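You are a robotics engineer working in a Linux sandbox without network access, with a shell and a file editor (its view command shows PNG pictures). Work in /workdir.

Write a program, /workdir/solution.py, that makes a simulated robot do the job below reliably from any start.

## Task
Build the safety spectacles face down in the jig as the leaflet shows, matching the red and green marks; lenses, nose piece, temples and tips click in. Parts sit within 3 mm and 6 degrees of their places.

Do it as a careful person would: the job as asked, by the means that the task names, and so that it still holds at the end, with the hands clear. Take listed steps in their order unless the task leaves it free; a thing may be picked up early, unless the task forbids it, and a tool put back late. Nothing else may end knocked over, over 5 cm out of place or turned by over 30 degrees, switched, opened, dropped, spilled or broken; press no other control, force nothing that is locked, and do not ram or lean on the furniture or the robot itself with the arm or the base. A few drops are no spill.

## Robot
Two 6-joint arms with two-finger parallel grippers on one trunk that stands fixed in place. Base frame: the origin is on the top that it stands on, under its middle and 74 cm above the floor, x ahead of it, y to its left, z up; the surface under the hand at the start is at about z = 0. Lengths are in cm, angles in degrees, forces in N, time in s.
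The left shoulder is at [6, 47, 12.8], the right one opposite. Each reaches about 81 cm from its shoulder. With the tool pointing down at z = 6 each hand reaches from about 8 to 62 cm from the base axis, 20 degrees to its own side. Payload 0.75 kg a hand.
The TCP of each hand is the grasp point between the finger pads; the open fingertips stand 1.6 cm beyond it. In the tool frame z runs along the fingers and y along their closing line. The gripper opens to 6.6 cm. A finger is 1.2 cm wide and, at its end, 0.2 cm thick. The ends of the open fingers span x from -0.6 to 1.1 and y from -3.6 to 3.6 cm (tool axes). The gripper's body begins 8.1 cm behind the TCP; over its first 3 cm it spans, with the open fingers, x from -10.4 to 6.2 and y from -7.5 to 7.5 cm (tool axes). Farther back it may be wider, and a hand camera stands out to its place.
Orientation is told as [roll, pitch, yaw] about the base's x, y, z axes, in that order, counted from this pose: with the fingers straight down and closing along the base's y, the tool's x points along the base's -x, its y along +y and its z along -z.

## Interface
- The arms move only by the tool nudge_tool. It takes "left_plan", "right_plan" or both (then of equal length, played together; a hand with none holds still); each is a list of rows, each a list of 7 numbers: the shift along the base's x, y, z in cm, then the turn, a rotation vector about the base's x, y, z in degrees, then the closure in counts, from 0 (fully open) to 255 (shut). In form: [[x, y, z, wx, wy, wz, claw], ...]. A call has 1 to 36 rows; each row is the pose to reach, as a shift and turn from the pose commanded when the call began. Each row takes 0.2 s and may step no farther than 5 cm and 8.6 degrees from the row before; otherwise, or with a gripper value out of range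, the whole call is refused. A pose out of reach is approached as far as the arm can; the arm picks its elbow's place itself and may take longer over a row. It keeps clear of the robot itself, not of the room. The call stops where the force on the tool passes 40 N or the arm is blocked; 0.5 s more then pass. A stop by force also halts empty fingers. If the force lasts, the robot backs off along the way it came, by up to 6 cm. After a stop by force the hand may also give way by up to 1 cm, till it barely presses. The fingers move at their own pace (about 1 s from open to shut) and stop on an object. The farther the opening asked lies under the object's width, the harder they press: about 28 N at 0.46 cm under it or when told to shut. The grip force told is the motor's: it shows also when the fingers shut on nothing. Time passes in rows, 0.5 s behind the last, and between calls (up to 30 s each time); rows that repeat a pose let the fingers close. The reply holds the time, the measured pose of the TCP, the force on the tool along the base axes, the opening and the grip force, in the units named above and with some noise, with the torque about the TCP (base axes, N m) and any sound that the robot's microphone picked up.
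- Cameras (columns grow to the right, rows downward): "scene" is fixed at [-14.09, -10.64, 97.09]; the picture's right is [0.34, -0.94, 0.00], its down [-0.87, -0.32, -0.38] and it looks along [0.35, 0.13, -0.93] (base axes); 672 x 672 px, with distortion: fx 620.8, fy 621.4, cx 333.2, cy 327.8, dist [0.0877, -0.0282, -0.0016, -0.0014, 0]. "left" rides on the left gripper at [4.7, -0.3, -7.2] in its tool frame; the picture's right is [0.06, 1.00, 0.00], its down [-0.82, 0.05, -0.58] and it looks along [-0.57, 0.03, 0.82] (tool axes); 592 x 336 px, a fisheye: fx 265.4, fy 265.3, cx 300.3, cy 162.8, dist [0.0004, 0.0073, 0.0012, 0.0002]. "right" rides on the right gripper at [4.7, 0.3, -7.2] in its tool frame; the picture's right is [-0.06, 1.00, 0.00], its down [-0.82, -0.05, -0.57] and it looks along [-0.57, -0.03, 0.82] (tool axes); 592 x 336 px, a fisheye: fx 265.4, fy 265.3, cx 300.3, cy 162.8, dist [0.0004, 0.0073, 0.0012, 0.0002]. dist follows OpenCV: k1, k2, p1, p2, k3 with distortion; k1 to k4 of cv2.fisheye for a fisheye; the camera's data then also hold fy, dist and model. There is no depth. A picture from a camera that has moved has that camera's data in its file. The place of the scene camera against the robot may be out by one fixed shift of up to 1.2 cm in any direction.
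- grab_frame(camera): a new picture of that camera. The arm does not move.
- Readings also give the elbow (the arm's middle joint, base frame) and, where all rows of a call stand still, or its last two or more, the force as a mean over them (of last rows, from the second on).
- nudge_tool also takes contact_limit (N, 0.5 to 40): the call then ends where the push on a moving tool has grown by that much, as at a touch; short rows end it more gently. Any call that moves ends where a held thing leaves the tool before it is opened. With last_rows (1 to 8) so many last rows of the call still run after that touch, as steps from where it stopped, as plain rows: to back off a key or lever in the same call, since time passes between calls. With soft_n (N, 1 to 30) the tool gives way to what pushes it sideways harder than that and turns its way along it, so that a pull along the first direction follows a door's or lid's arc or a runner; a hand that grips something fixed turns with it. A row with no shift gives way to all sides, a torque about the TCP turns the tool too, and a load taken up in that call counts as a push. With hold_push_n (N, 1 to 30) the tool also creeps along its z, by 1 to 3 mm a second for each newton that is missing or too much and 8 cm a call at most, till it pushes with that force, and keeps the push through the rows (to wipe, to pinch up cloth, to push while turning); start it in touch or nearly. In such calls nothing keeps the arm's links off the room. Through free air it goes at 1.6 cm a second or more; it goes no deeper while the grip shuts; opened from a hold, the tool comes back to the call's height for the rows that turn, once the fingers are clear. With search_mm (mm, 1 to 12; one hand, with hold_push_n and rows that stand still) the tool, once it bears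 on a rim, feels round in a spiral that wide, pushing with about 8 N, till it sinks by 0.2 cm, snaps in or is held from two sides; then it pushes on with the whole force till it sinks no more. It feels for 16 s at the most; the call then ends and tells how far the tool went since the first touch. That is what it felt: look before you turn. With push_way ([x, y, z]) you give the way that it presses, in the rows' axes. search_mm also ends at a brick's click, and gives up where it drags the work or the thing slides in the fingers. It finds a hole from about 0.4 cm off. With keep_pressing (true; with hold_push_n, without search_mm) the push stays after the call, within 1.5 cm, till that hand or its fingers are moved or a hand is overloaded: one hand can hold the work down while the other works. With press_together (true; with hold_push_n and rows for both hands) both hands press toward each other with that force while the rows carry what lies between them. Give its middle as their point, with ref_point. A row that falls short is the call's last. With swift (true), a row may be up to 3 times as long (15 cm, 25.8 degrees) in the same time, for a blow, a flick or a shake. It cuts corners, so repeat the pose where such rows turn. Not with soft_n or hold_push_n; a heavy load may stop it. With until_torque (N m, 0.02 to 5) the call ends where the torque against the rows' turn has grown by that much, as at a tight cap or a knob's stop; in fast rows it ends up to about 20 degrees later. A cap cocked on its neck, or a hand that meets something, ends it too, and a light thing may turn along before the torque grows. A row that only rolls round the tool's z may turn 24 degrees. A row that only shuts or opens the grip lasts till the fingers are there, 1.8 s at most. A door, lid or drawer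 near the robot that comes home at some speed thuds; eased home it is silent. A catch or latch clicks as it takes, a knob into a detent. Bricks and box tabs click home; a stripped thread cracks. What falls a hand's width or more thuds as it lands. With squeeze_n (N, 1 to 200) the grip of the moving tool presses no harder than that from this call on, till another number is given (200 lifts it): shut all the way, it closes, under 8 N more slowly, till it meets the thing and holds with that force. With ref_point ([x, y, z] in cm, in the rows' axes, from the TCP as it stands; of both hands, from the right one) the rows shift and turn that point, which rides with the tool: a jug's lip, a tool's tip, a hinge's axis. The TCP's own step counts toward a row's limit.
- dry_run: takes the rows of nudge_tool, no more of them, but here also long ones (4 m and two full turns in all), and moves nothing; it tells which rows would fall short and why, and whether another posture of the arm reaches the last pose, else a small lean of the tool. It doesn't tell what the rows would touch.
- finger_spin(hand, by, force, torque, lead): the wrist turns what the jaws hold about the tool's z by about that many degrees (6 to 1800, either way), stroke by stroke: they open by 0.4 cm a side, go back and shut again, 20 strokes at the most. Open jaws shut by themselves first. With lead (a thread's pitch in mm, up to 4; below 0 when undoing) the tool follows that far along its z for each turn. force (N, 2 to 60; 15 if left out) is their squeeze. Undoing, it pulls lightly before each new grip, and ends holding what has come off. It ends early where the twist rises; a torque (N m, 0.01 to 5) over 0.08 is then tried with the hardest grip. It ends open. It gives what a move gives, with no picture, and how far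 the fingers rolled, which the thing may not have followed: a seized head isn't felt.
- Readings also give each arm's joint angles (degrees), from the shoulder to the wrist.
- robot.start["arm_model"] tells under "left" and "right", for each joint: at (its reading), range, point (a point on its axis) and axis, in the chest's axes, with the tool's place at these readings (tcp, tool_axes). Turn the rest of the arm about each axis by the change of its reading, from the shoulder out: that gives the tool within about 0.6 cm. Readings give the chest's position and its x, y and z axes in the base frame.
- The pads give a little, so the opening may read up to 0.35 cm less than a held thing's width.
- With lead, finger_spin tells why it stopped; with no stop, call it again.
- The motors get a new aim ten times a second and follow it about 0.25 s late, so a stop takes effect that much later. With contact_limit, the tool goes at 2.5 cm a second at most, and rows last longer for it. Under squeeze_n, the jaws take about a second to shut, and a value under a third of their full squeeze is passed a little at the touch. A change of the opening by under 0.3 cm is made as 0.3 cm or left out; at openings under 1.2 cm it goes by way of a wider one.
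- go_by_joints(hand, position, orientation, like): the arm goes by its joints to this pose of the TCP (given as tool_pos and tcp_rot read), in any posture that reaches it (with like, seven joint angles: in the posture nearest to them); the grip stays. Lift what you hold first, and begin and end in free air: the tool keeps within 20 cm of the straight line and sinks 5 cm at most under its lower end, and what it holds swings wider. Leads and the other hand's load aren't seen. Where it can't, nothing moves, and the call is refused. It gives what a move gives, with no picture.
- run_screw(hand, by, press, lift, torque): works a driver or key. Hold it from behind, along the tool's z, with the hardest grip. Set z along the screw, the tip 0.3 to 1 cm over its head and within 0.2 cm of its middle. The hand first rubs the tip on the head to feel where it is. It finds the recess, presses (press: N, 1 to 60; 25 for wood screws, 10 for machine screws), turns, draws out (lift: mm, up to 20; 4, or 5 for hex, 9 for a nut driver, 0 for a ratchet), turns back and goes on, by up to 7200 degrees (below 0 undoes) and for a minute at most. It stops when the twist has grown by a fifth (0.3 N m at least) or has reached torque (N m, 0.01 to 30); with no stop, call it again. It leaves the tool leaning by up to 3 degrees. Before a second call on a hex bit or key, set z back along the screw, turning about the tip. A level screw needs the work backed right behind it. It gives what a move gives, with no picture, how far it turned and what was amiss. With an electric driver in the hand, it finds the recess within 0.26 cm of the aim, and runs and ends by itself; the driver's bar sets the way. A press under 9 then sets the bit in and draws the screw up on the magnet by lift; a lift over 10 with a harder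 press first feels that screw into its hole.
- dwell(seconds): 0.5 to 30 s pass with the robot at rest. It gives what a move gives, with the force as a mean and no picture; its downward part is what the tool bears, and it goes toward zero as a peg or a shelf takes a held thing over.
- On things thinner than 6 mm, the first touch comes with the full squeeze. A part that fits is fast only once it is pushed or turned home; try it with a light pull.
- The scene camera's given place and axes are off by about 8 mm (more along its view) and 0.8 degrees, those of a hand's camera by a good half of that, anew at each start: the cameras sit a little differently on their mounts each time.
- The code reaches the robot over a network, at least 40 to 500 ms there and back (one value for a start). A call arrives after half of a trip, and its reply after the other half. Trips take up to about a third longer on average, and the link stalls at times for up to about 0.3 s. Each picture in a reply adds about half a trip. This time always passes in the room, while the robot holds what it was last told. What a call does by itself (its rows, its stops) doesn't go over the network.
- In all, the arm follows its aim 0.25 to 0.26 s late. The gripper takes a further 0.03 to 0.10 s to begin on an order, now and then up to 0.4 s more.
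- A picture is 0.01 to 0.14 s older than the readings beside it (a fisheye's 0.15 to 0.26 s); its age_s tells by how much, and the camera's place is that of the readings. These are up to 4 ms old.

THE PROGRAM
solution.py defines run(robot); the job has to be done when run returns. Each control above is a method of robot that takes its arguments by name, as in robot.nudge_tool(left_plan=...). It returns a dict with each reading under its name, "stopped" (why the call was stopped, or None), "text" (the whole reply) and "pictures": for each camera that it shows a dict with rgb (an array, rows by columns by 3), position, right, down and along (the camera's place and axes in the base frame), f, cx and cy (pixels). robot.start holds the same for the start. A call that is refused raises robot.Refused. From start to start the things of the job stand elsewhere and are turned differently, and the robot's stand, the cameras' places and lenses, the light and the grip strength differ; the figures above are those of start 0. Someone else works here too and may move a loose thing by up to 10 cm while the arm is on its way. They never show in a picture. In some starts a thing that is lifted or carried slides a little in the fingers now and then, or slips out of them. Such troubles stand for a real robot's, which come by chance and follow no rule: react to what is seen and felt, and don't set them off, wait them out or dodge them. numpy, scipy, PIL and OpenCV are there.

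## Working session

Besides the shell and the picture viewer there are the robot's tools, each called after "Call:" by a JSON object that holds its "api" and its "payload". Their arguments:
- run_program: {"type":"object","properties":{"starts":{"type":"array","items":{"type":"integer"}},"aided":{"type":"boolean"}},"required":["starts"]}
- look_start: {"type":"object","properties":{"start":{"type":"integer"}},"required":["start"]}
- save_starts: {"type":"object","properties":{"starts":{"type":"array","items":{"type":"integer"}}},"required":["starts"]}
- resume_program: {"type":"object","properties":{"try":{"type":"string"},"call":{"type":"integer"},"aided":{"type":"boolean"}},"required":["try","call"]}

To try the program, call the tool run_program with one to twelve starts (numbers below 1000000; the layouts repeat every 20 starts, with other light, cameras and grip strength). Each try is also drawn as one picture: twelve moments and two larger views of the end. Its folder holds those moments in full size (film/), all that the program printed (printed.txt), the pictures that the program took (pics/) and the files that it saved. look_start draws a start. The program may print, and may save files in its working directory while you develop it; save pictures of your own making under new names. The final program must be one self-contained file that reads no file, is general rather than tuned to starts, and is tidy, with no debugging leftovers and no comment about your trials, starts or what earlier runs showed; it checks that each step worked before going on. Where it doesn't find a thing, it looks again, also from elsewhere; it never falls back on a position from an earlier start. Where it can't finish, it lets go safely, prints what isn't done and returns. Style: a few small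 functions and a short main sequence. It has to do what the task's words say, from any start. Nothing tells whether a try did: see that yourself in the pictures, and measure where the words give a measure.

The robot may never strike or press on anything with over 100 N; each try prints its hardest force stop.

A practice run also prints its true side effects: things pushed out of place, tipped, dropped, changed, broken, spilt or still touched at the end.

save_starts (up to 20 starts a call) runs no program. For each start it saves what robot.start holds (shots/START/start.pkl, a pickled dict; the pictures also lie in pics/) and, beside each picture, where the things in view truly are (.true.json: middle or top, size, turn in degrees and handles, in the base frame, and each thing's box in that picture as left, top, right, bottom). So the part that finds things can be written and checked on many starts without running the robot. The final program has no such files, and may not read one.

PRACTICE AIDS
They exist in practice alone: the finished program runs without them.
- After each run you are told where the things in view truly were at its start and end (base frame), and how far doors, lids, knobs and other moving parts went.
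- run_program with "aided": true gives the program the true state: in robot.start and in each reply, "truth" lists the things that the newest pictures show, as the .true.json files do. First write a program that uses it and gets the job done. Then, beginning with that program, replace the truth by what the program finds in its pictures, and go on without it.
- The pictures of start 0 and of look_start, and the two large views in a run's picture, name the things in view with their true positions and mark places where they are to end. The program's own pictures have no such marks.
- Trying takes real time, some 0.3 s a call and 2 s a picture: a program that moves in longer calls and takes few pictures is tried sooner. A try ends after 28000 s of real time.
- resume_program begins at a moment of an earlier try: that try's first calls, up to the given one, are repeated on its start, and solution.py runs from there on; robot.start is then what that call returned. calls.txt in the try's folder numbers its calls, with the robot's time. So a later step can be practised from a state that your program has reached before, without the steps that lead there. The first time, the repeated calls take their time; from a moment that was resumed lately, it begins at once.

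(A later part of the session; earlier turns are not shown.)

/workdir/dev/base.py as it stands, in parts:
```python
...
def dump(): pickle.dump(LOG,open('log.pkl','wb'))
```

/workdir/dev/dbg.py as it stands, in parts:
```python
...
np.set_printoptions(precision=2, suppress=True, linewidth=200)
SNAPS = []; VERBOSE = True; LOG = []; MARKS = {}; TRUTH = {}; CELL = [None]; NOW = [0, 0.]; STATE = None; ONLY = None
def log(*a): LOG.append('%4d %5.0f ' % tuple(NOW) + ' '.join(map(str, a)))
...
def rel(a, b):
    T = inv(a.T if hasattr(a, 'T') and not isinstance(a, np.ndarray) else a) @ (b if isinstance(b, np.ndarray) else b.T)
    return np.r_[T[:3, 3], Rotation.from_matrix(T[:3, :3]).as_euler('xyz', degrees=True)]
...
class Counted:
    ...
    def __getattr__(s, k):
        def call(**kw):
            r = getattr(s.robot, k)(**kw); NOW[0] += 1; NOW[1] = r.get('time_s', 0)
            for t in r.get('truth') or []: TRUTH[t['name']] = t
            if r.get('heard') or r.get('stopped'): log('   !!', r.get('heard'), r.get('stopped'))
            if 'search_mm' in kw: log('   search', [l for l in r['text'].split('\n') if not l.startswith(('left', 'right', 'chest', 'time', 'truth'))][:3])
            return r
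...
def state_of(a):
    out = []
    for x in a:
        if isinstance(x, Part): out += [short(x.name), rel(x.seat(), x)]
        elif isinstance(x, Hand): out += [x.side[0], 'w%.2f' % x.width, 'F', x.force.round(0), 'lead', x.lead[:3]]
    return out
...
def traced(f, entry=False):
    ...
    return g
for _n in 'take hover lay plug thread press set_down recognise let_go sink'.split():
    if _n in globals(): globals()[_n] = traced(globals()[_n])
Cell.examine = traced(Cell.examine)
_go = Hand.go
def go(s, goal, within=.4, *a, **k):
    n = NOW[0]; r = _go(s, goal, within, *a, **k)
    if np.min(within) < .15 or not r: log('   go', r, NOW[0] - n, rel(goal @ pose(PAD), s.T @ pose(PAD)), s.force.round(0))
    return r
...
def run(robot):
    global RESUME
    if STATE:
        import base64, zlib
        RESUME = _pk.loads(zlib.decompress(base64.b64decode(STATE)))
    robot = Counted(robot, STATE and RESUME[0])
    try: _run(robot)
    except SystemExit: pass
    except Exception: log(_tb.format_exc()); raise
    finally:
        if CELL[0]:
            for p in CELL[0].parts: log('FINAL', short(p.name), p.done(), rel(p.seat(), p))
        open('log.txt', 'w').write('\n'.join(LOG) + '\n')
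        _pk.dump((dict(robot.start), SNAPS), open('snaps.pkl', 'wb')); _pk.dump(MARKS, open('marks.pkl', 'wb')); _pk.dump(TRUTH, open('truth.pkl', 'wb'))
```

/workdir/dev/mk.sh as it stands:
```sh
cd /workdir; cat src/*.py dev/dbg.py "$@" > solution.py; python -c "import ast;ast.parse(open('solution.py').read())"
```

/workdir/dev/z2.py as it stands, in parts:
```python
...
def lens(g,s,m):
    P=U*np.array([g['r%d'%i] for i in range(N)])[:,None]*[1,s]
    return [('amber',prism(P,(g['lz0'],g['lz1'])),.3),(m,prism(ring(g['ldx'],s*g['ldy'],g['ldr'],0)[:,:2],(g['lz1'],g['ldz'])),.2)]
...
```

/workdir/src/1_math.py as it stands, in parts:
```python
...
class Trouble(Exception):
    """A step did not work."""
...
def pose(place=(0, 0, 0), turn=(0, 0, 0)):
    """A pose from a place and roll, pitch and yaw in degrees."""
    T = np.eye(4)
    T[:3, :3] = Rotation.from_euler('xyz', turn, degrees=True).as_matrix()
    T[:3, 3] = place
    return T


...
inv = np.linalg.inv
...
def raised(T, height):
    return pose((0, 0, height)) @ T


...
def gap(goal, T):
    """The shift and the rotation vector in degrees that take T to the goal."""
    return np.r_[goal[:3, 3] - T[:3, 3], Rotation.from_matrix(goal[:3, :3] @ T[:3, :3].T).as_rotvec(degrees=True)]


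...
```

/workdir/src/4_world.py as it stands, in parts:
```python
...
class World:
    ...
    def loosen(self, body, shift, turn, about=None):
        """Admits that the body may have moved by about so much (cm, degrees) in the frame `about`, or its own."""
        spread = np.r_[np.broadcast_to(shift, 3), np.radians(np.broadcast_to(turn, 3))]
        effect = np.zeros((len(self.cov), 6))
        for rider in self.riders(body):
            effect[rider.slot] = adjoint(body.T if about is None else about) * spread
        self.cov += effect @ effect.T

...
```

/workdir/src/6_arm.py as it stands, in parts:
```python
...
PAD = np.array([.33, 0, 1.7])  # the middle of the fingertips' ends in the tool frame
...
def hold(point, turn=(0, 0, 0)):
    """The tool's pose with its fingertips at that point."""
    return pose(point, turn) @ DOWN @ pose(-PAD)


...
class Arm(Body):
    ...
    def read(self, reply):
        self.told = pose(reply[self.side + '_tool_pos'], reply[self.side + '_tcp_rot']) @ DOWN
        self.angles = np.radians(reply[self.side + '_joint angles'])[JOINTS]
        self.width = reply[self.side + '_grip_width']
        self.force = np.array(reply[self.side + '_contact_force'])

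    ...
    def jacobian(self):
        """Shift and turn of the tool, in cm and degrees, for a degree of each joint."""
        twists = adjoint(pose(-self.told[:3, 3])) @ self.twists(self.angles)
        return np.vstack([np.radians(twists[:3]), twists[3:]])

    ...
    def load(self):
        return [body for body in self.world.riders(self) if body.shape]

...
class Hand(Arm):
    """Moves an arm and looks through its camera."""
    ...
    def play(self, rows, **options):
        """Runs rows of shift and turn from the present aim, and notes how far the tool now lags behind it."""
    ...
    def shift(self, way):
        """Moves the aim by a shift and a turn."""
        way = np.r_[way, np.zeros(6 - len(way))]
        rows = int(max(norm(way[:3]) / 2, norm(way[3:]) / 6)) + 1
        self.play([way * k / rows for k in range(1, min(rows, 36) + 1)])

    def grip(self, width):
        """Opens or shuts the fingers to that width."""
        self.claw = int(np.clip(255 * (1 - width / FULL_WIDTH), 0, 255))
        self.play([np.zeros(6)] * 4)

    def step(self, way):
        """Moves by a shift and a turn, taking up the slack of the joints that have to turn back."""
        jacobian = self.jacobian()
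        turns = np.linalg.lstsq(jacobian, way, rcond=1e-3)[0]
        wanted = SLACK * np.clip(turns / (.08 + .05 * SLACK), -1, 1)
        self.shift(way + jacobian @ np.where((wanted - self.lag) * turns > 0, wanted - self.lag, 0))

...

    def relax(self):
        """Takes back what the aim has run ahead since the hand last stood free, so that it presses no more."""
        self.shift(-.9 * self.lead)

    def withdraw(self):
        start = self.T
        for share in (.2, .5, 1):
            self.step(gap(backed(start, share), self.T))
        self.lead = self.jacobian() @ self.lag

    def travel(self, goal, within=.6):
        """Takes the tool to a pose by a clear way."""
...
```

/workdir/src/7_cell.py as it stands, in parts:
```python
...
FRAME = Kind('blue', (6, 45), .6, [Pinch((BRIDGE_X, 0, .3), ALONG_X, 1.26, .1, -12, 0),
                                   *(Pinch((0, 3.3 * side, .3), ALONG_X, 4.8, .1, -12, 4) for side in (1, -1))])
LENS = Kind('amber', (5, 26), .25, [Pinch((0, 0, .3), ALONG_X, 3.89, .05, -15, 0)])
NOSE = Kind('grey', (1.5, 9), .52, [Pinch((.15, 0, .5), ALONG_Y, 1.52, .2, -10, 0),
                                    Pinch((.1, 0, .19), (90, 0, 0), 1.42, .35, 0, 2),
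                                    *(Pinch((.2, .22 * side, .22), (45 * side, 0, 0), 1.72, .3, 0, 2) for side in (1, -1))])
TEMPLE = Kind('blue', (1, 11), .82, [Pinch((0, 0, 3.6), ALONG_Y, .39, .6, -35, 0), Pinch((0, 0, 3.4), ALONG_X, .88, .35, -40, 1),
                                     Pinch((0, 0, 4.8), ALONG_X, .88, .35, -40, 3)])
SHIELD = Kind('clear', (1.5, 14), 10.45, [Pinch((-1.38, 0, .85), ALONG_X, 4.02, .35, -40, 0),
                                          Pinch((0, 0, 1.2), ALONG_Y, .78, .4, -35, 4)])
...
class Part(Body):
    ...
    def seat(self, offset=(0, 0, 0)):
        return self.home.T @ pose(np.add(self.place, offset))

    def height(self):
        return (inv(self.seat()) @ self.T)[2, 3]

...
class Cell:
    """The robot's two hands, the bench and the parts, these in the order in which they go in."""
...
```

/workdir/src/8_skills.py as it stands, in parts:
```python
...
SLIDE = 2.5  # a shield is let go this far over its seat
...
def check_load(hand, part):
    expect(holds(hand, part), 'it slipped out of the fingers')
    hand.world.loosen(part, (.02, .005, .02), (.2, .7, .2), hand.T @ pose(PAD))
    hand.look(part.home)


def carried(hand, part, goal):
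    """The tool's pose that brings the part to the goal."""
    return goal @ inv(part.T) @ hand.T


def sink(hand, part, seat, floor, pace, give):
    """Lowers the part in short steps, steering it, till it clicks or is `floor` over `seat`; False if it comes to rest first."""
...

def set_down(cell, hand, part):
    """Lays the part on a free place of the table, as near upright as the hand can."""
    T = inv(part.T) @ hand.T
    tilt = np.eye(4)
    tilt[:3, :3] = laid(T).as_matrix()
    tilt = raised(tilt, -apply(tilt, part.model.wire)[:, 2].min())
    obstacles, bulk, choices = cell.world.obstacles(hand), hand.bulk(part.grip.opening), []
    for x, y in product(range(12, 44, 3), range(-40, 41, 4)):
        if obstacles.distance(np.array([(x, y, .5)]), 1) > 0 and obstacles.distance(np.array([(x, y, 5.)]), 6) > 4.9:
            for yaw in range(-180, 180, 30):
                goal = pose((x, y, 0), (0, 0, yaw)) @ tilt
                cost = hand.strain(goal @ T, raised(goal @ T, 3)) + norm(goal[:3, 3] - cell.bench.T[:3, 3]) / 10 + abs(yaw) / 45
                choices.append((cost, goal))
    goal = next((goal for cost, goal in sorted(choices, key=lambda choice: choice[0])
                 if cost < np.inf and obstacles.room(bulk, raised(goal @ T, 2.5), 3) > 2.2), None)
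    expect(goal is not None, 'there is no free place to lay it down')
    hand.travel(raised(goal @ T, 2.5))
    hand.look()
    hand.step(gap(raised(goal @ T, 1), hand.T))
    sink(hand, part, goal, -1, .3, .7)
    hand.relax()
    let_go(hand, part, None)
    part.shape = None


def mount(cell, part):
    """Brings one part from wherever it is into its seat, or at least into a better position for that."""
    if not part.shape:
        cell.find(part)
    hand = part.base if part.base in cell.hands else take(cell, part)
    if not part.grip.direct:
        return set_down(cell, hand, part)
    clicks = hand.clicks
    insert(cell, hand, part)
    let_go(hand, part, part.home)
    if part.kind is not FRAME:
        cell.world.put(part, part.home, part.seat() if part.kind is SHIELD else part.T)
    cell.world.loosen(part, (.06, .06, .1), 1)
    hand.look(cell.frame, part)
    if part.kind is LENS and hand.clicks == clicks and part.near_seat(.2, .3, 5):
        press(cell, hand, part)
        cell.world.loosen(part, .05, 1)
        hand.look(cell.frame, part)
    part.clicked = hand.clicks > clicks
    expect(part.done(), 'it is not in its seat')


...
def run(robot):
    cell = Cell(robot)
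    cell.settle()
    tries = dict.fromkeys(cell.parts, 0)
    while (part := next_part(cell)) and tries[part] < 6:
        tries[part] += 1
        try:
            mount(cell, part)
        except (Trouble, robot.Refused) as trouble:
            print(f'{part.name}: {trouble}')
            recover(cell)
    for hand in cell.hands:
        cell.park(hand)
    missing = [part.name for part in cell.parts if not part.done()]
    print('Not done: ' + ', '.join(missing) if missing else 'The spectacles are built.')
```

```bash
cd /workdir; head -70 runs/022_start0/log.txt | cut -c1-220; echo; grep -v look runs/022_start5/log.txt | head -60 | cut -c1-200
```

```text
   0     0    look 0 s 0.4s ben:0.97 
   0     0    look 1 l 0.4s lefhan:0.99 ben:1.00 
   0     0    look 2 r 0.4s righan:0.98 ben:0.97 
   0     0    look 3 s 0.2s lea:0.50 
   0     0    look 4 l 0.0s lea:0.82 
   0     0    look 5 r 0.0s lea:0.97 
   0     0 MARK fra0
   6     0    look 6 l 0.6s ben:0.92 fra:0.98  |fra moved [-0.09  0.18  0.01 -0.29 -0.68  0.03]
   9     0    look 7 l 0.4s ben:0.89 fra:0.97  |fra moved [ 0.04 -0.02  0.03  0.19  0.1  -0.02]
  10    28    go True 1 [-0.04  0.01  0.05  0.08 -0.44  0.12] [ 1. -0.  3.]
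  15     0    look 8 l 0.4s ben:0.93 fra:0.91  |fra moved [-0.01 -0.08  0.02 -0.57  0.35  0.08] |ben moved [ 0.03 -0.04  0.25 -0.14 -0.12  0.08]
  15     0   take fra [-3.54 25.05  2.53  0.31  0.65  0.3 ] inhand [ 0.05 -0.    0.1  -0.23  0.13  0.27] grip left direct w1.26 open 2.7 [  1.   -0.    0.2   0.  -10.  -90. ]
  22     0    look 9 l 0.4s ben:1.00 fra:0.90 greshi:0.00  |fra moved [ 0.   -0.   -0.01  0.01  0.11 -0.01] |ben moved [-0.38 -0.04 -0.03 -0.11  0.09 -0.01]
  29    51   sink True l w1.23 F [ 0. -1.  2.] lead [-0.21  0.14 -1.47] fra [ 0.01 -0.22  1.24 -0.33 -0.23 -0.03]
  30     0    look 10 l 0.4s ben:1.00 fra:0.87  |fra moved [ 0.   -0.    0.    0.03  0.07 -0.03] |ben moved [-0.01  0.04 -0.14  0.18 -0.01  0.04]
  32    53   sink True l w1.23 F [-0.  2.  2.] lead [-0.14  0.17 -1.33] fra [-0.1  -0.    0.9   0.03  0.16 -0.36]
  32    53   hover l w1.23 F [-0.  2.  2.] lead [ 0.09  0.09 -0.57] fra [-0.1  -0.    0.9   0.03  0.16 -0.36] [0 0]
  39    59   sink False l w1.23 F [ 3. -2.  5.] lead [-0.43  0.27 -1.28] fra [ 0.14 -0.08  0.19 -0.49 -0.12  0.11]
  39    59   lay True l w1.23 F [ 3. -2.  5.] lead [-0.43  0.27 -1.28] fra [ 0.14 -0.08  0.19 -0.49 -0.12  0.11]
  44    64   let_go l w2.63 F [-0.  1. -3.] lead [0.14 0.07 0.71] fra [ 0.14 -0.06  0.18 -0.49 -0.02 -0.01]
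  45     0    look 11 l 0.4s ben:1.00 fra:1.00  |fra moved [-0.22  0.09  0.    1.04  0.37 -0.07]
  45     0 END fra True [-0.07  0.03  0.04  0.54  0.24 -0.09] frame [-0.07  0.03  0.04  0.54  0.24 -0.09]
  45     0 MARK redlen0
  50     0    look 12 l 0.5s ben:1.00 
  53     0    look 13 l 0.5s ben:1.00 fra:0.96 
  53     0   recognise [31.62 32.2   2.17  9.66  4.46 -0.82] 0.93 redlen [ 6.   26.3  -0.97 -0.5  -0.31  0.12]
  53     0    look 14 l 0.0s redlen:1.00 
  53     0   examine True redlen [ 6.09 26.25 -1.   -0.02  0.95 -0.79] [31.6  32.19  2.56]
  56     0    look 15 l 0.6s ben:0.91 fra:0.95 redlen:0.95  |redlen moved [ 0.04 -0.05  0.13 -1.68 -0.03  1.16]
  58     0    look 16 l 0.6s ben:0.91 fra:0.96 redlen:0.97  |redlen moved [ 0.01 -0.08 -0.23 -0.4  -0.17 -0.01]
  61    96    go True 3 [ 0.02 -0.05  0.05  0.06  0.12  0.18] [-0.  0. -3.]
  66     0    look 17 l 0.6s ben:0.93 fra:0.98 redlen:0.96  |redlen moved [-0.   -0.08  0.24  0.15  0.15 -0.45] |fra moved [-0.18  0.06  0.28  0.17  0.15 -0.44]
  66     0   take redlen [ 6.22 26.15  2.21 -1.39  0.43  0.26] inhand [ 0.02 -0.01  0.23 -0.31 -0.22 -0.22] grip left direct w3.89 open 5.3 [ -0.   -0.    0.3   0.  -15.  -90. ]
  72     0    look 18 l 0.5s ben:0.96 fra:0.92 redlen:0.90  |redlen moved [-0.   -0.    0.   -0.03 -0.05 -0.06] |fra moved [-0.04  0.06 -0.04 -0.22  0.12  0.21]
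  77   118   sink True l w3.78 F [-2.  3.  0.] lead [-0.37  0.04 -0.89] redlen [-0.06  0.12  0.75  0.23  0.06  0.21]
  78     0    look 19 l 0.5s ben:0.95 fra:0.90 redlen:0.94  |redlen moved [-0.    0.   -0.   -0.12 -0.03 -0.04] |fra moved [-0.08  0.07 -0.26  0.45  0.08 -0.12]
  80   120   sink True l w3.78 F [-1.  3.  1.] lead [-0.38 -0.07 -0.78] redlen [-0.05  0.11  0.55  0.17  0.28 -0.19]
  80   120   hover l w3.78 F [-1.  3.  1.] lead [ 0.01 -0.09 -0.46] redlen [-0.05  0.11  0.55  0.17  0.28 -0.19] [0 0]
  84   123   sink False l w3.78 F [ 2. -1.  8.] lead [-0.35  0.28 -1.13] redlen [ 0.2  -0.24  0.43 -0.52 -0.4  -0.04]
  84   123   lay False l w3.78 F [ 2. -1.  8.] lead [-0.35  0.28 -1.13] redlen [ 0.2  -0.24  0.43 -0.52 -0.4  -0.04]
  88     0    look 20 l 0.5s ben:0.97 fra:0.89 redlen:0.92  |redlen moved [-0.   -0.    0.    0.16 -0.05  0.03] |fra moved [ 0.    0.    0.11 -0.08  0.04 -0.16]
  94   132   sink True l w3.78 F [0. 0. 3.] lead [-0.26  0.32 -1.31] redlen [ 0.07 -0.01  0.92 -0.07 -0.02  0.06]
  95     0    look 21 l 0.6s ben:0.96 fra:0.91 redlen:0.92  |redlen moved [ 0.   -0.   -0.   -0.12 -0.03 -0.01] |fra moved [ 0.01 -0.03 -0.06 -0.02  0.01  0.03]
  97   134   sink True l w3.78 F [-1.  1.  2.] lead [-0.35  0.28 -1.08] redlen [ 0.02  0.04  0.44  0.12  0.17 -0.16]
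  97   134   hover l w3.78 F [-1.  1.  2.] lead [-0.1   0.11 -0.42] redlen [ 0.02  0.04  0.44  0.12  0.17 -0.16] [0 0]
 101   137   sink False l w3.78 F [ 1.  1. 12.] lead [-0.41  0.52 -1.16] redlen [ 0.13 -0.22  0.38 -0.49 -0.23  0.11]
 101   137   lay False l w3.78 F [ 1.  1. 12.] lead [-0.41  0.52 -1.16] redlen [ 0.13 -0.22  0.38 -0.49 -0.23  0.11]
 105     0    look 22 l 0.6s ben:0.97 fra:0.90 redlen:0.92  |redlen moved [-0.    0.    0.    0.1  -0.02 -0.02] |fra moved [ 0.03 -0.06  0.1  -0.11  0.04  0.06]
 111   146   sink True l w3.78 F [-2.  2.  1.] lead [-0.23  0.09 -1.22] redlen [-0.02  0.14  0.89  0.24  0.27 -0.06]
 112     0    look 23 l 0.5s ben:0.96 fra:0.93 redlen:0.91  |redlen moved [-0.    0.01 -0.   -0.16 -0.    0.03] |fra moved [ 0.05 -0.02 -0.15  0.18  0.02  0.02]
 116   150   sink True l w3.78 F [ 2. -2.  3.] lead [-0.57  0.34 -1.31] redlen [ 0.13 -0.08  0.47 -0.3  -0.31 -0.04]
 116   150   hover l w3.78 F [ 2. -2.  3.] lead [-0.22  0.18 -0.54] redlen [ 0.13 -0.08  0.47 -0.3  -0.31 -0.04] [0.   0.07]
 120   153   sink False l w3.78 F [ 3. -5. 14.] lead [-0.28  0.55 -1.27] redlen [ 0.04 -0.08  0.4  -0.45 -0.05  0.76]
 120   153   lay False l w3.78 F [ 3. -5. 14.] lead [-0.28  0.55 -1.27] redlen [ 0.04 -0.08  0.4  -0.45 -0.05  0.76]
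 124     0    look 24 l 0.5s ben:0.96 fra:0.90 redlen:0.91  |redlen moved [-0.   -0.01 -0.    0.19  0.    0.02] |fra moved [-0.08  0.03  0.13 -0.19 -0.11  0.09]
 131   162   sink True l w3.78 F [ 0. -0.  2.] lead [-0.26  0.5  -1.42] redlen [-0.14 -0.21  0.87 -0.42  0.16 -0.41]
 132     0    look 25 l 0.5s ben:0.96 fra:0.90 redlen:0.91  |redlen moved [-0.    0.    0.    0.03 -0.01  0.03] |fra moved [ 0.    0.03 -0.08  0.04  0.12  0.17]
 135   166   sink True l w3.78 F [-1. -0.  2.] lead [-0.36  0.53 -1.4 ] redlen [ 0.05 -0.1   0.5   0.05 -0.15 -0.01]
 135   166   hover l w3.78 F [-1. -0.  2.] lead [-0.2   0.13 -0.65] redlen [ 0.05 -0.1   0.5   0.05 -0.15 -0.01] [ 0.   -0.07]
 139   169   sink False l w3.78 F [ 1. -0. 14.] lead [-0.49  0.46 -1.31] redlen [ 0.1  -0.21  0.35 -0.57  0.14  0.16]
 139   169   lay False l w3.78 F [ 1. -0. 14.] lead [-0.49  0.46 -1.31] redlen [ 0.1  -0.21  0.35 -0.57  0.14  0.16]
 143     0    look 26 l 0.5s ben:0.96 fra:0.91 redlen:0.88  |redlen moved [-0.   -0.    0.    0.06  0.   -0.11] |fra moved [ 0.05 -0.01  0.1  -0.09 -0.08 -0.24]
 149   177   sink True l w3.78 F [-2.  3.  1.] lead [-0.42 -0.02 -1.14] redlen [ 0.1   0.17  0.76  0.63 -0.06 -0.21]
 150     0    look 27 l 0.5s ben:0.94 fra:0.93 redlen:0.96  |redlen moved [-0.    0.   -0.   -0.13 -0.02  0.01] |fra moved [ 0.01  0.02 -0.15  0.18  0.08  0.11]
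 154   181   sink True l w3.78 F [-2.  3.  1.] lead [-0.43  0.23 -1.3 ] redlen [ 0.01 -0.05  0.44 -0.01  0.14 -0.15]
 154   181   hover l w3.78 F [-2.  3.  1.] lead [-0.04  0.2  -0.62] redlen [ 0.01 -0.05  0.44 -0.01  0.14 -0.15] [0.07 0.  ]
 158   185   sink False l w3.78 F [-1.  1. 14.] lead [-0.18  0.51 -1.4 ] redlen [ 0.14 -0.16  0.42 -0.53 -0.26  0.33]
 158   185   lay False l w3.78 F [-1.  1. 14.] lead [-0.18  0.51 -1.4 ] redlen [ 0.14 -0.16  0.42 -0.53 -0.26  0.33]
 162     0    look 28 l 0.5s ben:0.97 fra:0.92 redlen:0.89  |redlen moved [ 0.    0.    0.    0.16 -0.02 -0.08] |fra moved [ 0.07 -0.14  0.27 -0.29 -0.1  -0.13]
 168   193   sink True l w3.78 F [ 1. -0.  3.] lead [-0.34  0.21 -1.12] redlen [-0.04  0.07  0.79  0.04 -0.    0.08]

   0     0 MARK fra0
  14    32    go True 4 [ 0.08 -0.01  0.05  0.12  0.19  0.12] [-2.  4. -0.]
  19     0   take fra [-2.92 25.02  2.92  0.71 -0.06 -0.1 ] inhand [ 0.15 -0.02  0.07 -0.64  0.75 -0.16] grip left direct w1.26 open 2.7 [  1.   -0.    0.2   0.  -10.  -90. ]
  26    48   sink True l w1.23 F [-2.  1.  1.] lead [ 0.1   0.42 -0.69] fra [-0.13 -0.08  1.26  0.17  0.   -0.12]
  30    51   sink True l w1.23 F [ 1. -1.  2.] lead [ 0.27  0.58 -0.88] fra [-0.07 -0.13  0.89 -0.09  0.27 -0.11]
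  30    51   hover l w1.23 F [ 1. -1.  2.] lead [ 0.09  0.21 -0.54] fra [-0.07 -0.13  0.89 -0.09  0.27 -0.11] [0 0]
  37    56   sink False l w1.24 F [-2.  4. 19.] lead [ 0.18  0.34 -1.17] fra [-0.03 -0.07  0.1  -0.31  0.01 -0.2 ]
  37    56   lay True l w1.24 F [-2.  4. 19.] lead [ 0.18  0.34 -1.17] fra [-0.03 -0.07  0.1  -0.31  0.01 -0.2 ]
  42    61   let_go l w2.64 F [ 0.  0. -2.] lead [0.09 0.19 0.51] fra [ 0.44 -0.09  0.11 -0.44 -0.97 -0.09]
  43     0 END fra True [ 0.01  0.    0.03  0.54 -0.16 -0.17] frame [ 0.01  0.    0.03  0.54 -0.16 -0.17]
  43     0 MARK redlen0
  51     0   recognise [26.44 36.46  2.36  1.86  3.22  1.85] 0.97 redlen [ 5.87 26.32 -1.04 -0.55  0.13  0.21]
  51     0   examine True redlen [ 5.81 25.5  -0.99  1.44  0.38  2.11] [26.44 37.44  2.52]
  61   100    go True 2 [ 0.03 -0.04  0.04  0.03 -0.15  0.4 ] [ 0. -1.  2.]
  66     0   take redlen [ 5.95 25.67  2.33 -0.12  0.34  1.44] inhand [ 0.08  0.01  0.01  0.03 -0.7   0.5 ] grip left direct w3.89 open 5.3 [ -0.   -0.    0.3   0.  -15.  -90. ]
  78   123   sink True l w3.77 F [-1.  0.  2.] lead [ 0.06  0.26 -0.97] redlen [-0.24  0.    0.73 -0.01  0.42 -0.48]
  82   126   sink True l w3.77 F [-0. -2.  3.] lead [ 0.13  0.24 -1.06] redlen [-0.04 -0.02  0.43  0.17  0.04 -0.08]
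  82   126   hover l w3.77 F [-0. -2.  3.] lead [ 0.05 -0.   -0.45] redlen [-0.04 -0.02  0.43  0.17  0.04 -0.08] [0 0]
  87   129   sink False l w3.76 F [-4.  2. 19.] lead [ 0.13  0.3  -1.19] redlen [-0.03 -0.11  0.18 -0.56 -0.29  0.01]
  87   129   lay True l w3.76 F [-4.  2. 19.] lead [ 0.13  0.3  -1.19] redlen [-0.03 -0.11  0.18 -0.56 -0.29  0.01]
  92   134   let_go l w5.26 F [-0. -1. -3.] lead [ 0.   -0.05  0.6 ] redlen [ 0.1  -0.08  0.27 -0.87 -0.56  0.09] fra [ 0.01  0.04  0.04  0.27  0.32 -0.22]
 106   148   sink False l w0.00 F [ 1. -5.  4.] lead [-0.07  0.15 -3.13] l w0.00 F [ 1. -5.  4.] lead [-0.07  0.15 -3.13]
 110   156   press False l w0.00 F [ 2. -2. -4.] lead [0.01 0.1  0.19] redlen [-0.01 -0.02  0.09 -0.21 -0.35  0.31]
 111     0 TROUBLE red lens it is not in its seat
 111     0 END redlen False [-0.01 -0.02  0.09 -0.2  -0.33  0.31] frame [-0.77 -0.22 -0.33 -3.54 -6.71  6.86]
 111     0 MARK fra1
 125   192    go True 4 [-0.03  0.02  0.06  0.1  -0.1   0.04] [ 2. -5. -1.]
 130     0   take fra [ 0.04 -0.15  3.03  0.56  0.11  0.27] inhand [-0.23 -0.02  0.04 -0.55  0.16 -0.49] grip left direct w1.26 open 2.0 [  1.    0.    0.5   0.   -5.  -90. ]
 138   204   sink True l w1.23 F [-0.  2.  1.] lead [ 0.18 -0.17 -0.93] fra [-0.07  0.1   1.17  0.41  0.14  0.09]
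 142   206   sink True l w1.23 F [ 1. -0.  2.] lead [ 0.27 -0.09 -1.02] fra [-0.02 -0.05  0.71 -0.36 -0.12 -0.04]
 142   206   hover l w1.23 F [ 1. -0.  2.] lead [ 0.13  0.07 -0.55] fra [-0.02 -0.05  0.71 -0.36 -0.12 -0.04] [0 0]
 149   212   sink False l w1.24 F [-4.  7. 20.] lead [ 0.54  0.14 -1.29] fra [-0.09 -0.07  0.07 -0.06  0.07 -0.08]
 149   212   lay True l w1.24 F [-4.  7. 20.] lead [ 0.54  0.14 -1.29] fra [-0.09 -0.07  0.07 -0.06  0.07 -0.08]
 154   217   let_go l w1.94 F [ 0. -1. -2.] lead [-0.01  0.08  0.63] fra [-0.13 -0.05  0.06 -0.06  0.08 -0.08]
 155     0 END fra True [ 0.06 -0.04  0.07  0.4   0.37 -0.2 ] frame [ 0.06 -0.04  0.07  0.4   0.37 -0.2 ]
 155     0 MARK redlen1
 164   227    go True 3 [ 0.01 -0.06 -0.    0.18  0.07 -0.06] [-2.  4. -0.]
 169   233   take TROUBLE the fingers missed it
 169   233 TROUBLE red lens the fingers missed it
 169   233 END redlen False [ 0.   -0.04  0.04  0.01 -0.29 -0.25] frame [ 0.06 -0.02  0.04  0.2   0.36 -0.19]
 169   233 MARK redlen2
 179   242    go True 4 [-0.04  0.    0.06  0.11 -0.15  0.4 ] [-0. -1. -3.]
 184   247   take TROUBLE the fingers missed it
 184   247 TROUBLE red lens the fingers missed it
 184   247 END redlen False [ 0.01 -0.01  0.06 -0.09  0.27  0.02] frame [ 0.06 -0.03  0.03  0.18  0.41 -0.2 ]
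 184   247 MARK redlen3
 196   257    go True 6 [ 0.08  0.04 -0.04 -0.1   0.19 -0.08] [ 1. -2. -3.]
 201   263   take TROUBLE the fingers missed it
 201   263 TROUBLE red lens the fingers missed it
 201   263 END redlen False [ 0.01 -0.01  0.06 -0.03 -0.01 -0.14] frame [ 0.06 -0.03  0.03  0.17  0.41 -0.2 ]
 201   263 MARK redlen4
 213   273    go True 4 [ 0.08 -0.07 -0.01  0.25  0.14 -0.33] [-0.  0. -3.]
 218     0   take redlen [ 0.12  0.04  3.59 -1.08  1.29  0.55] inhand [-0.21 -0.02 -0.01 -0.66  1.    0.65] grip left direct w3.89 open 5.3 [ -0.   -0.    0.3   0.  -15.  -90. ]
 225   283   sink True l w3.77 F [-0.  1.  1.] lead [ 0.23  0.14 -0.52] redlen [-0.03 -0.08  0.86 -0.2  -0.29 -0.33]
 228   285   sink True l w3.77 F [-1. -1.  3.] lead [ 0.4   0.1  -0.49] redlen [-0.08  0.02  0.43  0.15 -0.05 -0.09]
 228   285   hover l w3.77 F [-1. -1.  3.] lead [ 0.04 -0.04 -0.36] redlen [-0.08  0.02  0.43  0.15 -0.05 -0.09] [0 0]
 233   289   sink False l w3.77 F [-5.  7. 18.] lead [ 0.46 -0.06 -0.99] redlen [-0.18 -0.02  0.06 -0.14  0.28 -0.1 ]
 233   289   lay True l w3.77 F [-5.  7. 18.] lead [ 0.46 -0.06 -0.99] redlen [-0.18 -0.02  0.06 -0.14  0.28 -0.1 ]
 238   294   let_go l w5.26 F [ 0. -0. -3.] lead [0.   0.07 0.57] redlen [ 0.1  -0.02  0.14 -0.76  0.01  0.58] fra [ 0.06 -0.03  0.03  0.18  0.41 -0.2 ]
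 244   303    !! snap None
```

```bash
cd /workdir && python - <<'E'
s=open('src/8_skills.py').read()
a=s.index('def carried'); b=s.index('def set_down')
s=s[:a]+'''def carried(hand, part, offset=(0, 0, 0)):
    """The tool's pose that brings the part that far from its seat."""
    return part.seat(offset) @ inv(part.T) @ hand.T


def hover(hand, part, aside):
    """Brings the part just over the mouth of its seat, from above, so that the joints' slack is taken up."""
    mouth = part.kind.mouth
    hand.go(carried(hand, part, (*aside, mouth + 1.9)), .3)
    check_load(hand, part)
    hand.step(gap(carried(hand, part, (*aside, mouth + 1.3)), hand.T))
    hand.sink(carried(hand, part, (*aside, mouth + .8)), .2, 1.5)
    check_load(hand, part)
    hand.sink(carried(hand, part, (*aside, mouth + .35)), .15, 1.2)
    hand.lead = hand.jacobian() @ hand.lag


def lay(hand, part, aside):
    hand.sink(carried(hand, part, (*aside, -.4)), .2, .55)
    return True


def plug(hand, part, aside):
    clicks = hand.clicks
    hand.play([np.zeros(6)] * 5, hold_push_n=15, push_way=[0, 0, -1], search_mm=3)
    if hand.clicks == clicks and part.height() < part.kind.mouth - .2:
        hand.sink(raised(hand.T, -1.2), .3, 2.5)
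    return hand.clicks > clicks


def thread(hand, part, aside):
    clicks = hand.clicks
    if not hand.sink(carried(hand, part, (*aside, part.kind.mouth - .45)), .2, .55):
        return False
    if part.kind is SHIELD:
        hand.sink(carried(hand, part, (0, 0, SLIDE)), .5, .8)
        return part.height() < part.kind.mouth - 1.5
    hand.sink(carried(hand, part, (0, 0, -.6)), .3, 2.5)
    return hand.clicks > clicks


def insert(cell, hand, part):
    """Tries the part in its seat, each time a little farther from where the seat is seen to be."""
    way_in = {FRAME.mouth: lay, LENS.mouth: lay, NOSE.mouth: plug, TEMPLE.mouth: plug}.get(part.kind.mouth, thread)
    hand.travel(carried(hand, part, (0, 0, part.kind.mouth + 2.5)))
    for aside in ((0, 0), (0, 0), (0, .07), (0, -.07), (.07, 0), (-.07, 0), (0, .14), (0, -.14)):
        hover(hand, part, aside)
        inside = way_in(hand, part, aside)
        hand.relax()
        cell.world.loosen(cell.frame, (.06, .06, .01), (.1, .2, .4))
        if inside:
            return
        hand.step(np.r_[0, 0, part.kind.mouth + 1.9 - part.height(), 0, 0, 0])
        cell.world.loosen(part, (.05, .01, .05), (.5, 2, .5), hand.T @ pose(PAD))
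    raise Trouble('it does not go in')


def let_go(hand, part, base):
    hand.grip(part.grip.opening)
    part.base = base
    hand.withdraw()


def press(hand, lens):
    """Pushes a lens home with the shut fingertips."""
    touch = lens.seat((0, 0, .44)) @ hold((0, 0, 0), (0, 0, np.degrees(np.arctan2(*-hand.T[1::-1, 0]))))
    hand.grip(0)
    hand.go(raised(touch, 1.5), .2)
    hand.step(gap(raised(touch, .6), hand.T))
    hand.lead = hand.jacobian() @ hand.lag
    hand.sink(raised(touch, -.8), .35, 2)
    hand.relax()
    hand.withdraw()


'''+s[b:]
s=s.replace("sink(hand, part, goal, -1, .3, .7)","hand.sink(raised(goal @ T, -1), .3, .7)").replace("press(cell, hand, part)","press(hand, part)")
open('src/8_skills.py','w').write(s)
s=open('src/6_arm.py').read()
s=s.replace('''    def relax(self)''','''    def sink(self, goal, pace, give):
        """Lowers the tool to the goal in short steps, steering it. It ends at a click; False if it comes to rest before."""
        clicks, owed, up = self.clicks, 0, np.eye(6)[2]
        while (height := -gap(goal, self.T)[2]) > .05 and self.clicks == clicks:
            down = np.clip(height, .15, pace)
            self.shift(.6 * gap(raised(goal, height), self.T) - down * up)
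            owed = max(0, owed + down - height - gap(goal, self.T)[2])
            if self.clicks == clicks and (owed > give or self.stopped):
                return False
        return True

    def relax(self)''')
open('src/6_arm.py','w').write(s)
s=open('dev/dbg.py').read()
s=s.replace("r = getattr(s.robot, k)(**kw); NOW[0] += 1; NOW[1] = r.get('time_s', 0)","r = getattr(s.robot, k)(**kw); NOW[0] += 1; NOW[1] = r.get('time_s', NOW[1])\n            CALLS.append((NOW[0], k, kw, {a: b for a, b in r.items() if a not in ('pictures', 'text', 'truth')}, {n: [p[x] for x in ('position', 'right', 'down', 'along')] for n, p in (r.get('pictures') or {}).items()}))")
s=s.replace("SNAPS = [];","SNAPS = []; CALLS = [];").replace("_pk.dump(MARKS,","_pk.dump(CALLS, open('calls.pkl', 'wb')); _pk.dump(MARKS,")
s=s.replace("Cell.examine = traced(Cell.examine)","Cell.examine = traced(Cell.examine); Hand.sink = traced(Hand.sink)")
s=s.replace("        elif isinstance(x, Hand): out += [x.side[0], 'w%.2f' % x.width, 'F', x.force.round(0), 'lead', x.lead[:3]]","        elif isinstance(x, Hand): out += [x.side[0], 'w%.2f' % x.width, 'F', x.force.round(0), 'lead', x.lead[:3]] + ([rel(x.load()[0].seat(), x.load()[0])] if x.load() and not any(isinstance(y, Part) for y in a) else [])")
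s=s.replace("'take hover lay plug thread press","'take plug thread press")
open('dev/dbg.py','w').write(s)
s=open('src/8_skills.py').read()
s=s.replace("tries[part] < 6","tries[part] < 3")
open('src/8_skills.py','w').write(s)
E
sh dev/mk.sh
```

```text
(no output)
```

Call:
{"api": "run_program", "payload": {"starts": [0,2,5,11], "aided": true}}

```text
start 0: the program ran to its end; ended at 1637 s after 1541 calls; force stops 0; side effects: sp tip is still touched; picture: runs/023_start0/film.png
truly, at the start (base frame, cm): frame front middle [22.5, 27.0, 3.0], turned -90.0 degrees; side shield middle [22.1, -15.5, 3.2], turned -90.0 degrees; side shield middle [22.1, -20.5, 3.2], turned -90.0 degrees; red-dot lens middle [32.0, 32.0, 2.8], turned -90.0 degrees; red-band temple middle [31.0, -15.5, 6.2], turned -90.0 degrees; ear tip middle [29.9, -25.5, 4.0], turned -90.0 degrees; green-dot lens middle [32.2, 22.0, 2.8], turned -92.0 degrees; green-band temple middle [31.0, -20.5, 6.2], turned -90.0 degrees; ear tip middle [29.9, -30.5, 4.0], turned -90.0 degrees; nose piece middle [30.6, -38.3, 0.8], turned 94.0 degrees; leaflet middle [51.0, -10.6, 13.3], turned -93.0 degrees; steel test ball middle [44.0, 29.0, 1.2], turned -90.0 degrees
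truly, at the end (base frame, cm): frame front middle [26.0, 2.0, 3.6], turned -91.0 degrees; side shield middle [23.9, 18.8, 1.7], turned -160.0 degrees; side shield middle [24.5, -2.4, 4.0], turned -179.0 degrees; red-dot lens middle [26.0, 5.7, 3.5], turned -90.0 degrees; red-band temple middle [27.1, 9.2, 8.9], turned -91.0 degrees; ear tip middle [29.9, -25.5, 4.0], turned -90.0 degrees; green-dot lens middle [26.0, -1.8, 3.5], turned -90.0 degrees; green-band temple middle [26.9, -5.2, 8.9], turned -89.0 degrees; ear tip middle [27.7, -43.0, 25.5], turned -160.0 degrees; nose piece middle [26.0, 2.0, 4.0], turned -92.0 degrees; steel test ball middle [44.0, 29.0, 1.2], turned -90.0 degrees; leaflet middle [51.0, -10.6, 13.3], turned -93.0 degrees
red side shield: it does not go in
red side ear tip: it does not go in
red side ear tip: it does not go in
red side ear tip: it does not go in
Not done: frame, red side ear tip, green side ear tip

start 2: the program ran to its end; ended at 298 s after 184 calls; force stops 0; side effects: none; picture: runs/023_start2/film.png
truly, at the start (base frame, cm): frame front middle [28.0, 22.0, 3.0], turned -91.0 degrees; side shield middle [27.1, -20.5, 3.2], turned -90.0 degrees; side shield middle [27.1, -25.5, 3.2], turned -90.0 degrees; red-dot lens middle [37.0, 27.0, 2.8], turned -90.0 degrees; red-band temple middle [36.0, -20.5, 6.2], turned -90.0 degrees; ear tip middle [34.9, -30.5, 4.0], turned -90.0 degrees; green-dot lens middle [37.0, 18.8, 2.6], turned -98.0 degrees; green-band temple middle [36.0, -25.5, 6.2], turned -90.0 degrees; ear tip middle [34.9, -35.5, 4.0], turned -90.0 degrees; nose piece middle [42.7, -44.0, 0.8], turned -57.0 degrees; leaflet middle [52.0, -10.9, 13.3], turned -79.0 degrees
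truly, at the end (base frame, cm): frame front middle [31.0, -3.0, 3.6], turned -90.0 degrees; side shield middle [27.1, -20.5, 3.2], turned -90.0 degrees; side shield middle [27.1, -25.5, 3.2], turned -90.0 degrees; red-dot lens middle [31.2, 1.0, 4.9], turned -92.0 degrees; red-band temple middle [36.0, -20.5, 6.2], turned -90.0 degrees; ear tip middle [34.9, -30.5, 4.0], turned -90.0 degrees; green-dot lens middle [37.0, 18.8, 2.6], turned -98.0 degrees; green-band temple middle [36.0, -25.5, 6.2], turned -90.0 degrees; ear tip middle [34.9, -35.5, 4.0], turned -90.0 degrees; nose piece middle [42.7, -44.0, 0.8], turned -57.0 degrees; steel test ball middle [49.0, 24.0, 1.2], turned -90.0 degrees; leaflet middle [52.0, -10.9, 13.3], turned -79.0 degrees
frame: it is not in its seat
red lens: it is not in its seat
red lens: the fingers missed it
red lens: the fingers missed it
Not done: red lens, green lens, nose piece, green temple, red temple, green side shield, red side shield, red side ear tip, green side ear tip

start 5: the program ran to its end; ended at 211 s after 126 calls; force stops 0; side effects: none; picture: runs/023_start5/film.png
truly, at the start (base frame, cm): frame front middle [17.5, 32.0, 3.0], turned -90.0 degrees; side shield middle [17.1, -10.5, 3.2], turned -90.0 degrees; side shield middle [17.1, -15.5, 3.2], turned -90.0 degrees; red-dot lens middle [27.0, 36.3, 2.8], turned -89.0 degrees; red-band temple middle [26.0, -10.5, 6.2], turned -90.0 degrees; ear tip middle [24.9, -20.5, 4.0], turned -90.0 degrees; green-dot lens middle [27.2, 28.4, 2.7], turned -84.0 degrees; green-band temple middle [26.0, -15.5, 6.2], turned -90.0 degrees; ear tip middle [24.9, -25.5, 4.0], turned -90.0 degrees; nose piece middle [15.4, -4.2, 1.2],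 turned -42.0 degrees; leaflet middle [47.4, 3.4, 13.3], turned -103.0 degrees; steel test ball middle [39.0, 34.0, 1.2], turned -90.0 degrees
truly, at the end (base frame, cm): frame front middle [21.1, 7.0, 3.6], turned -90.0 degrees; side shield middle [17.1, -10.5, 3.2], turned -90.0 degrees; side shield middle [17.1, -15.5, 3.2], turned -90.0 degrees; red-dot lens middle [21.1, 10.7, 3.5], turned -90.0 degrees; red-band temple middle [26.0, -10.5, 6.2], turned -90.0 degrees; ear tip middle [24.9, -20.5, 4.0], turned -90.0 degrees; green-dot lens middle [27.2, 28.4, 2.7], turned -84.0 degrees; green-band temple middle [26.0, -15.5, 6.2], turned -90.0 degrees; ear tip middle [24.9, -25.5, 4.0], turned -90.0 degrees; nose piece middle [15.4, -4.2, 1.2], turned -42.0 degrees; steel test ball middle [39.0, 34.0, 1.2], turned -90.0 degrees
green lens: it is not where it was
green lens: there is no room to grip it
green lens: there is no room to grip it
Not done: green lens, nose piece, green temple, red temple, green side shield, red side shield, red side ear tip, green side ear tip

start 11: the program ran to its end; ended at 951 s after 574 calls; force stops 0; side effects: none; picture: runs/023_start11/film.png
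truly, at the start (base frame, cm): frame front middle [22.5, 27.0, 3.0], turned -90.0 degrees; side shield middle [22.1, -15.5, 3.2], turned -90.0 degrees; side shield middle [22.1, -20.5, 3.2], turned -90.0 degrees; red-dot lens middle [32.0, 32.0, 2.8], turned -90.0 degrees; red-band temple middle [31.0, -15.5, 6.2], turned -90.0 degrees; ear tip middle [29.9, -25.5, 4.0], turned -90.0 degrees; green-dot lens middle [32.0, 23.8, 2.6], turned -86.0 degrees; green-band temple middle [31.0, -20.5, 6.2], turned -90.0 degrees; ear tip middle [29.9, -30.5, 4.0], turned -90.0 degrees; nose piece middle [31.2, -37.0, 0.8], turned -32.0 degrees; leaflet middle [55.2, -4.0, 13.3], turned -90.0 degrees; steel test ball middle [44.0, 29.0, 1.2], turned -90.0 degrees
truly, at the end (base frame, cm): frame front middle [26.0, 1.9, 3.6], turned -90.0 degrees; side shield middle [25.2, 15.5, 0.3], turned -158.0 degrees; side shield middle [25.5, -5.3, 5.9], turned -87.0 degrees; red-dot lens middle [26.0, 5.7, 3.5], turned -89.0 degrees; red-band temple middle [27.0, 9.1, 8.9], turned -89.0 degrees; ear tip middle [29.9, -25.5, 4.0], turned -90.0 degrees; green-dot lens middle [26.0, -1.8, 3.5], turned -90.0 degrees; green-band temple middle [26.9, -5.3, 8.9], turned -86.0 degrees; ear tip middle [29.9, -30.5, 4.0], turned -90.0 degrees; nose piece middle [26.0, 1.9, 4.0], turned -90.0 degrees; steel test ball middle [44.0, 29.0, 1.2], turned -90.0 degrees
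green lens: it is not in its seat
green lens: it is not where it was
red side shield: it is not in its seat
red side shield: it is not where it was
red side shield: there is no room to grip it
Not done: red side shield, red side ear tip, green side ear tip
```

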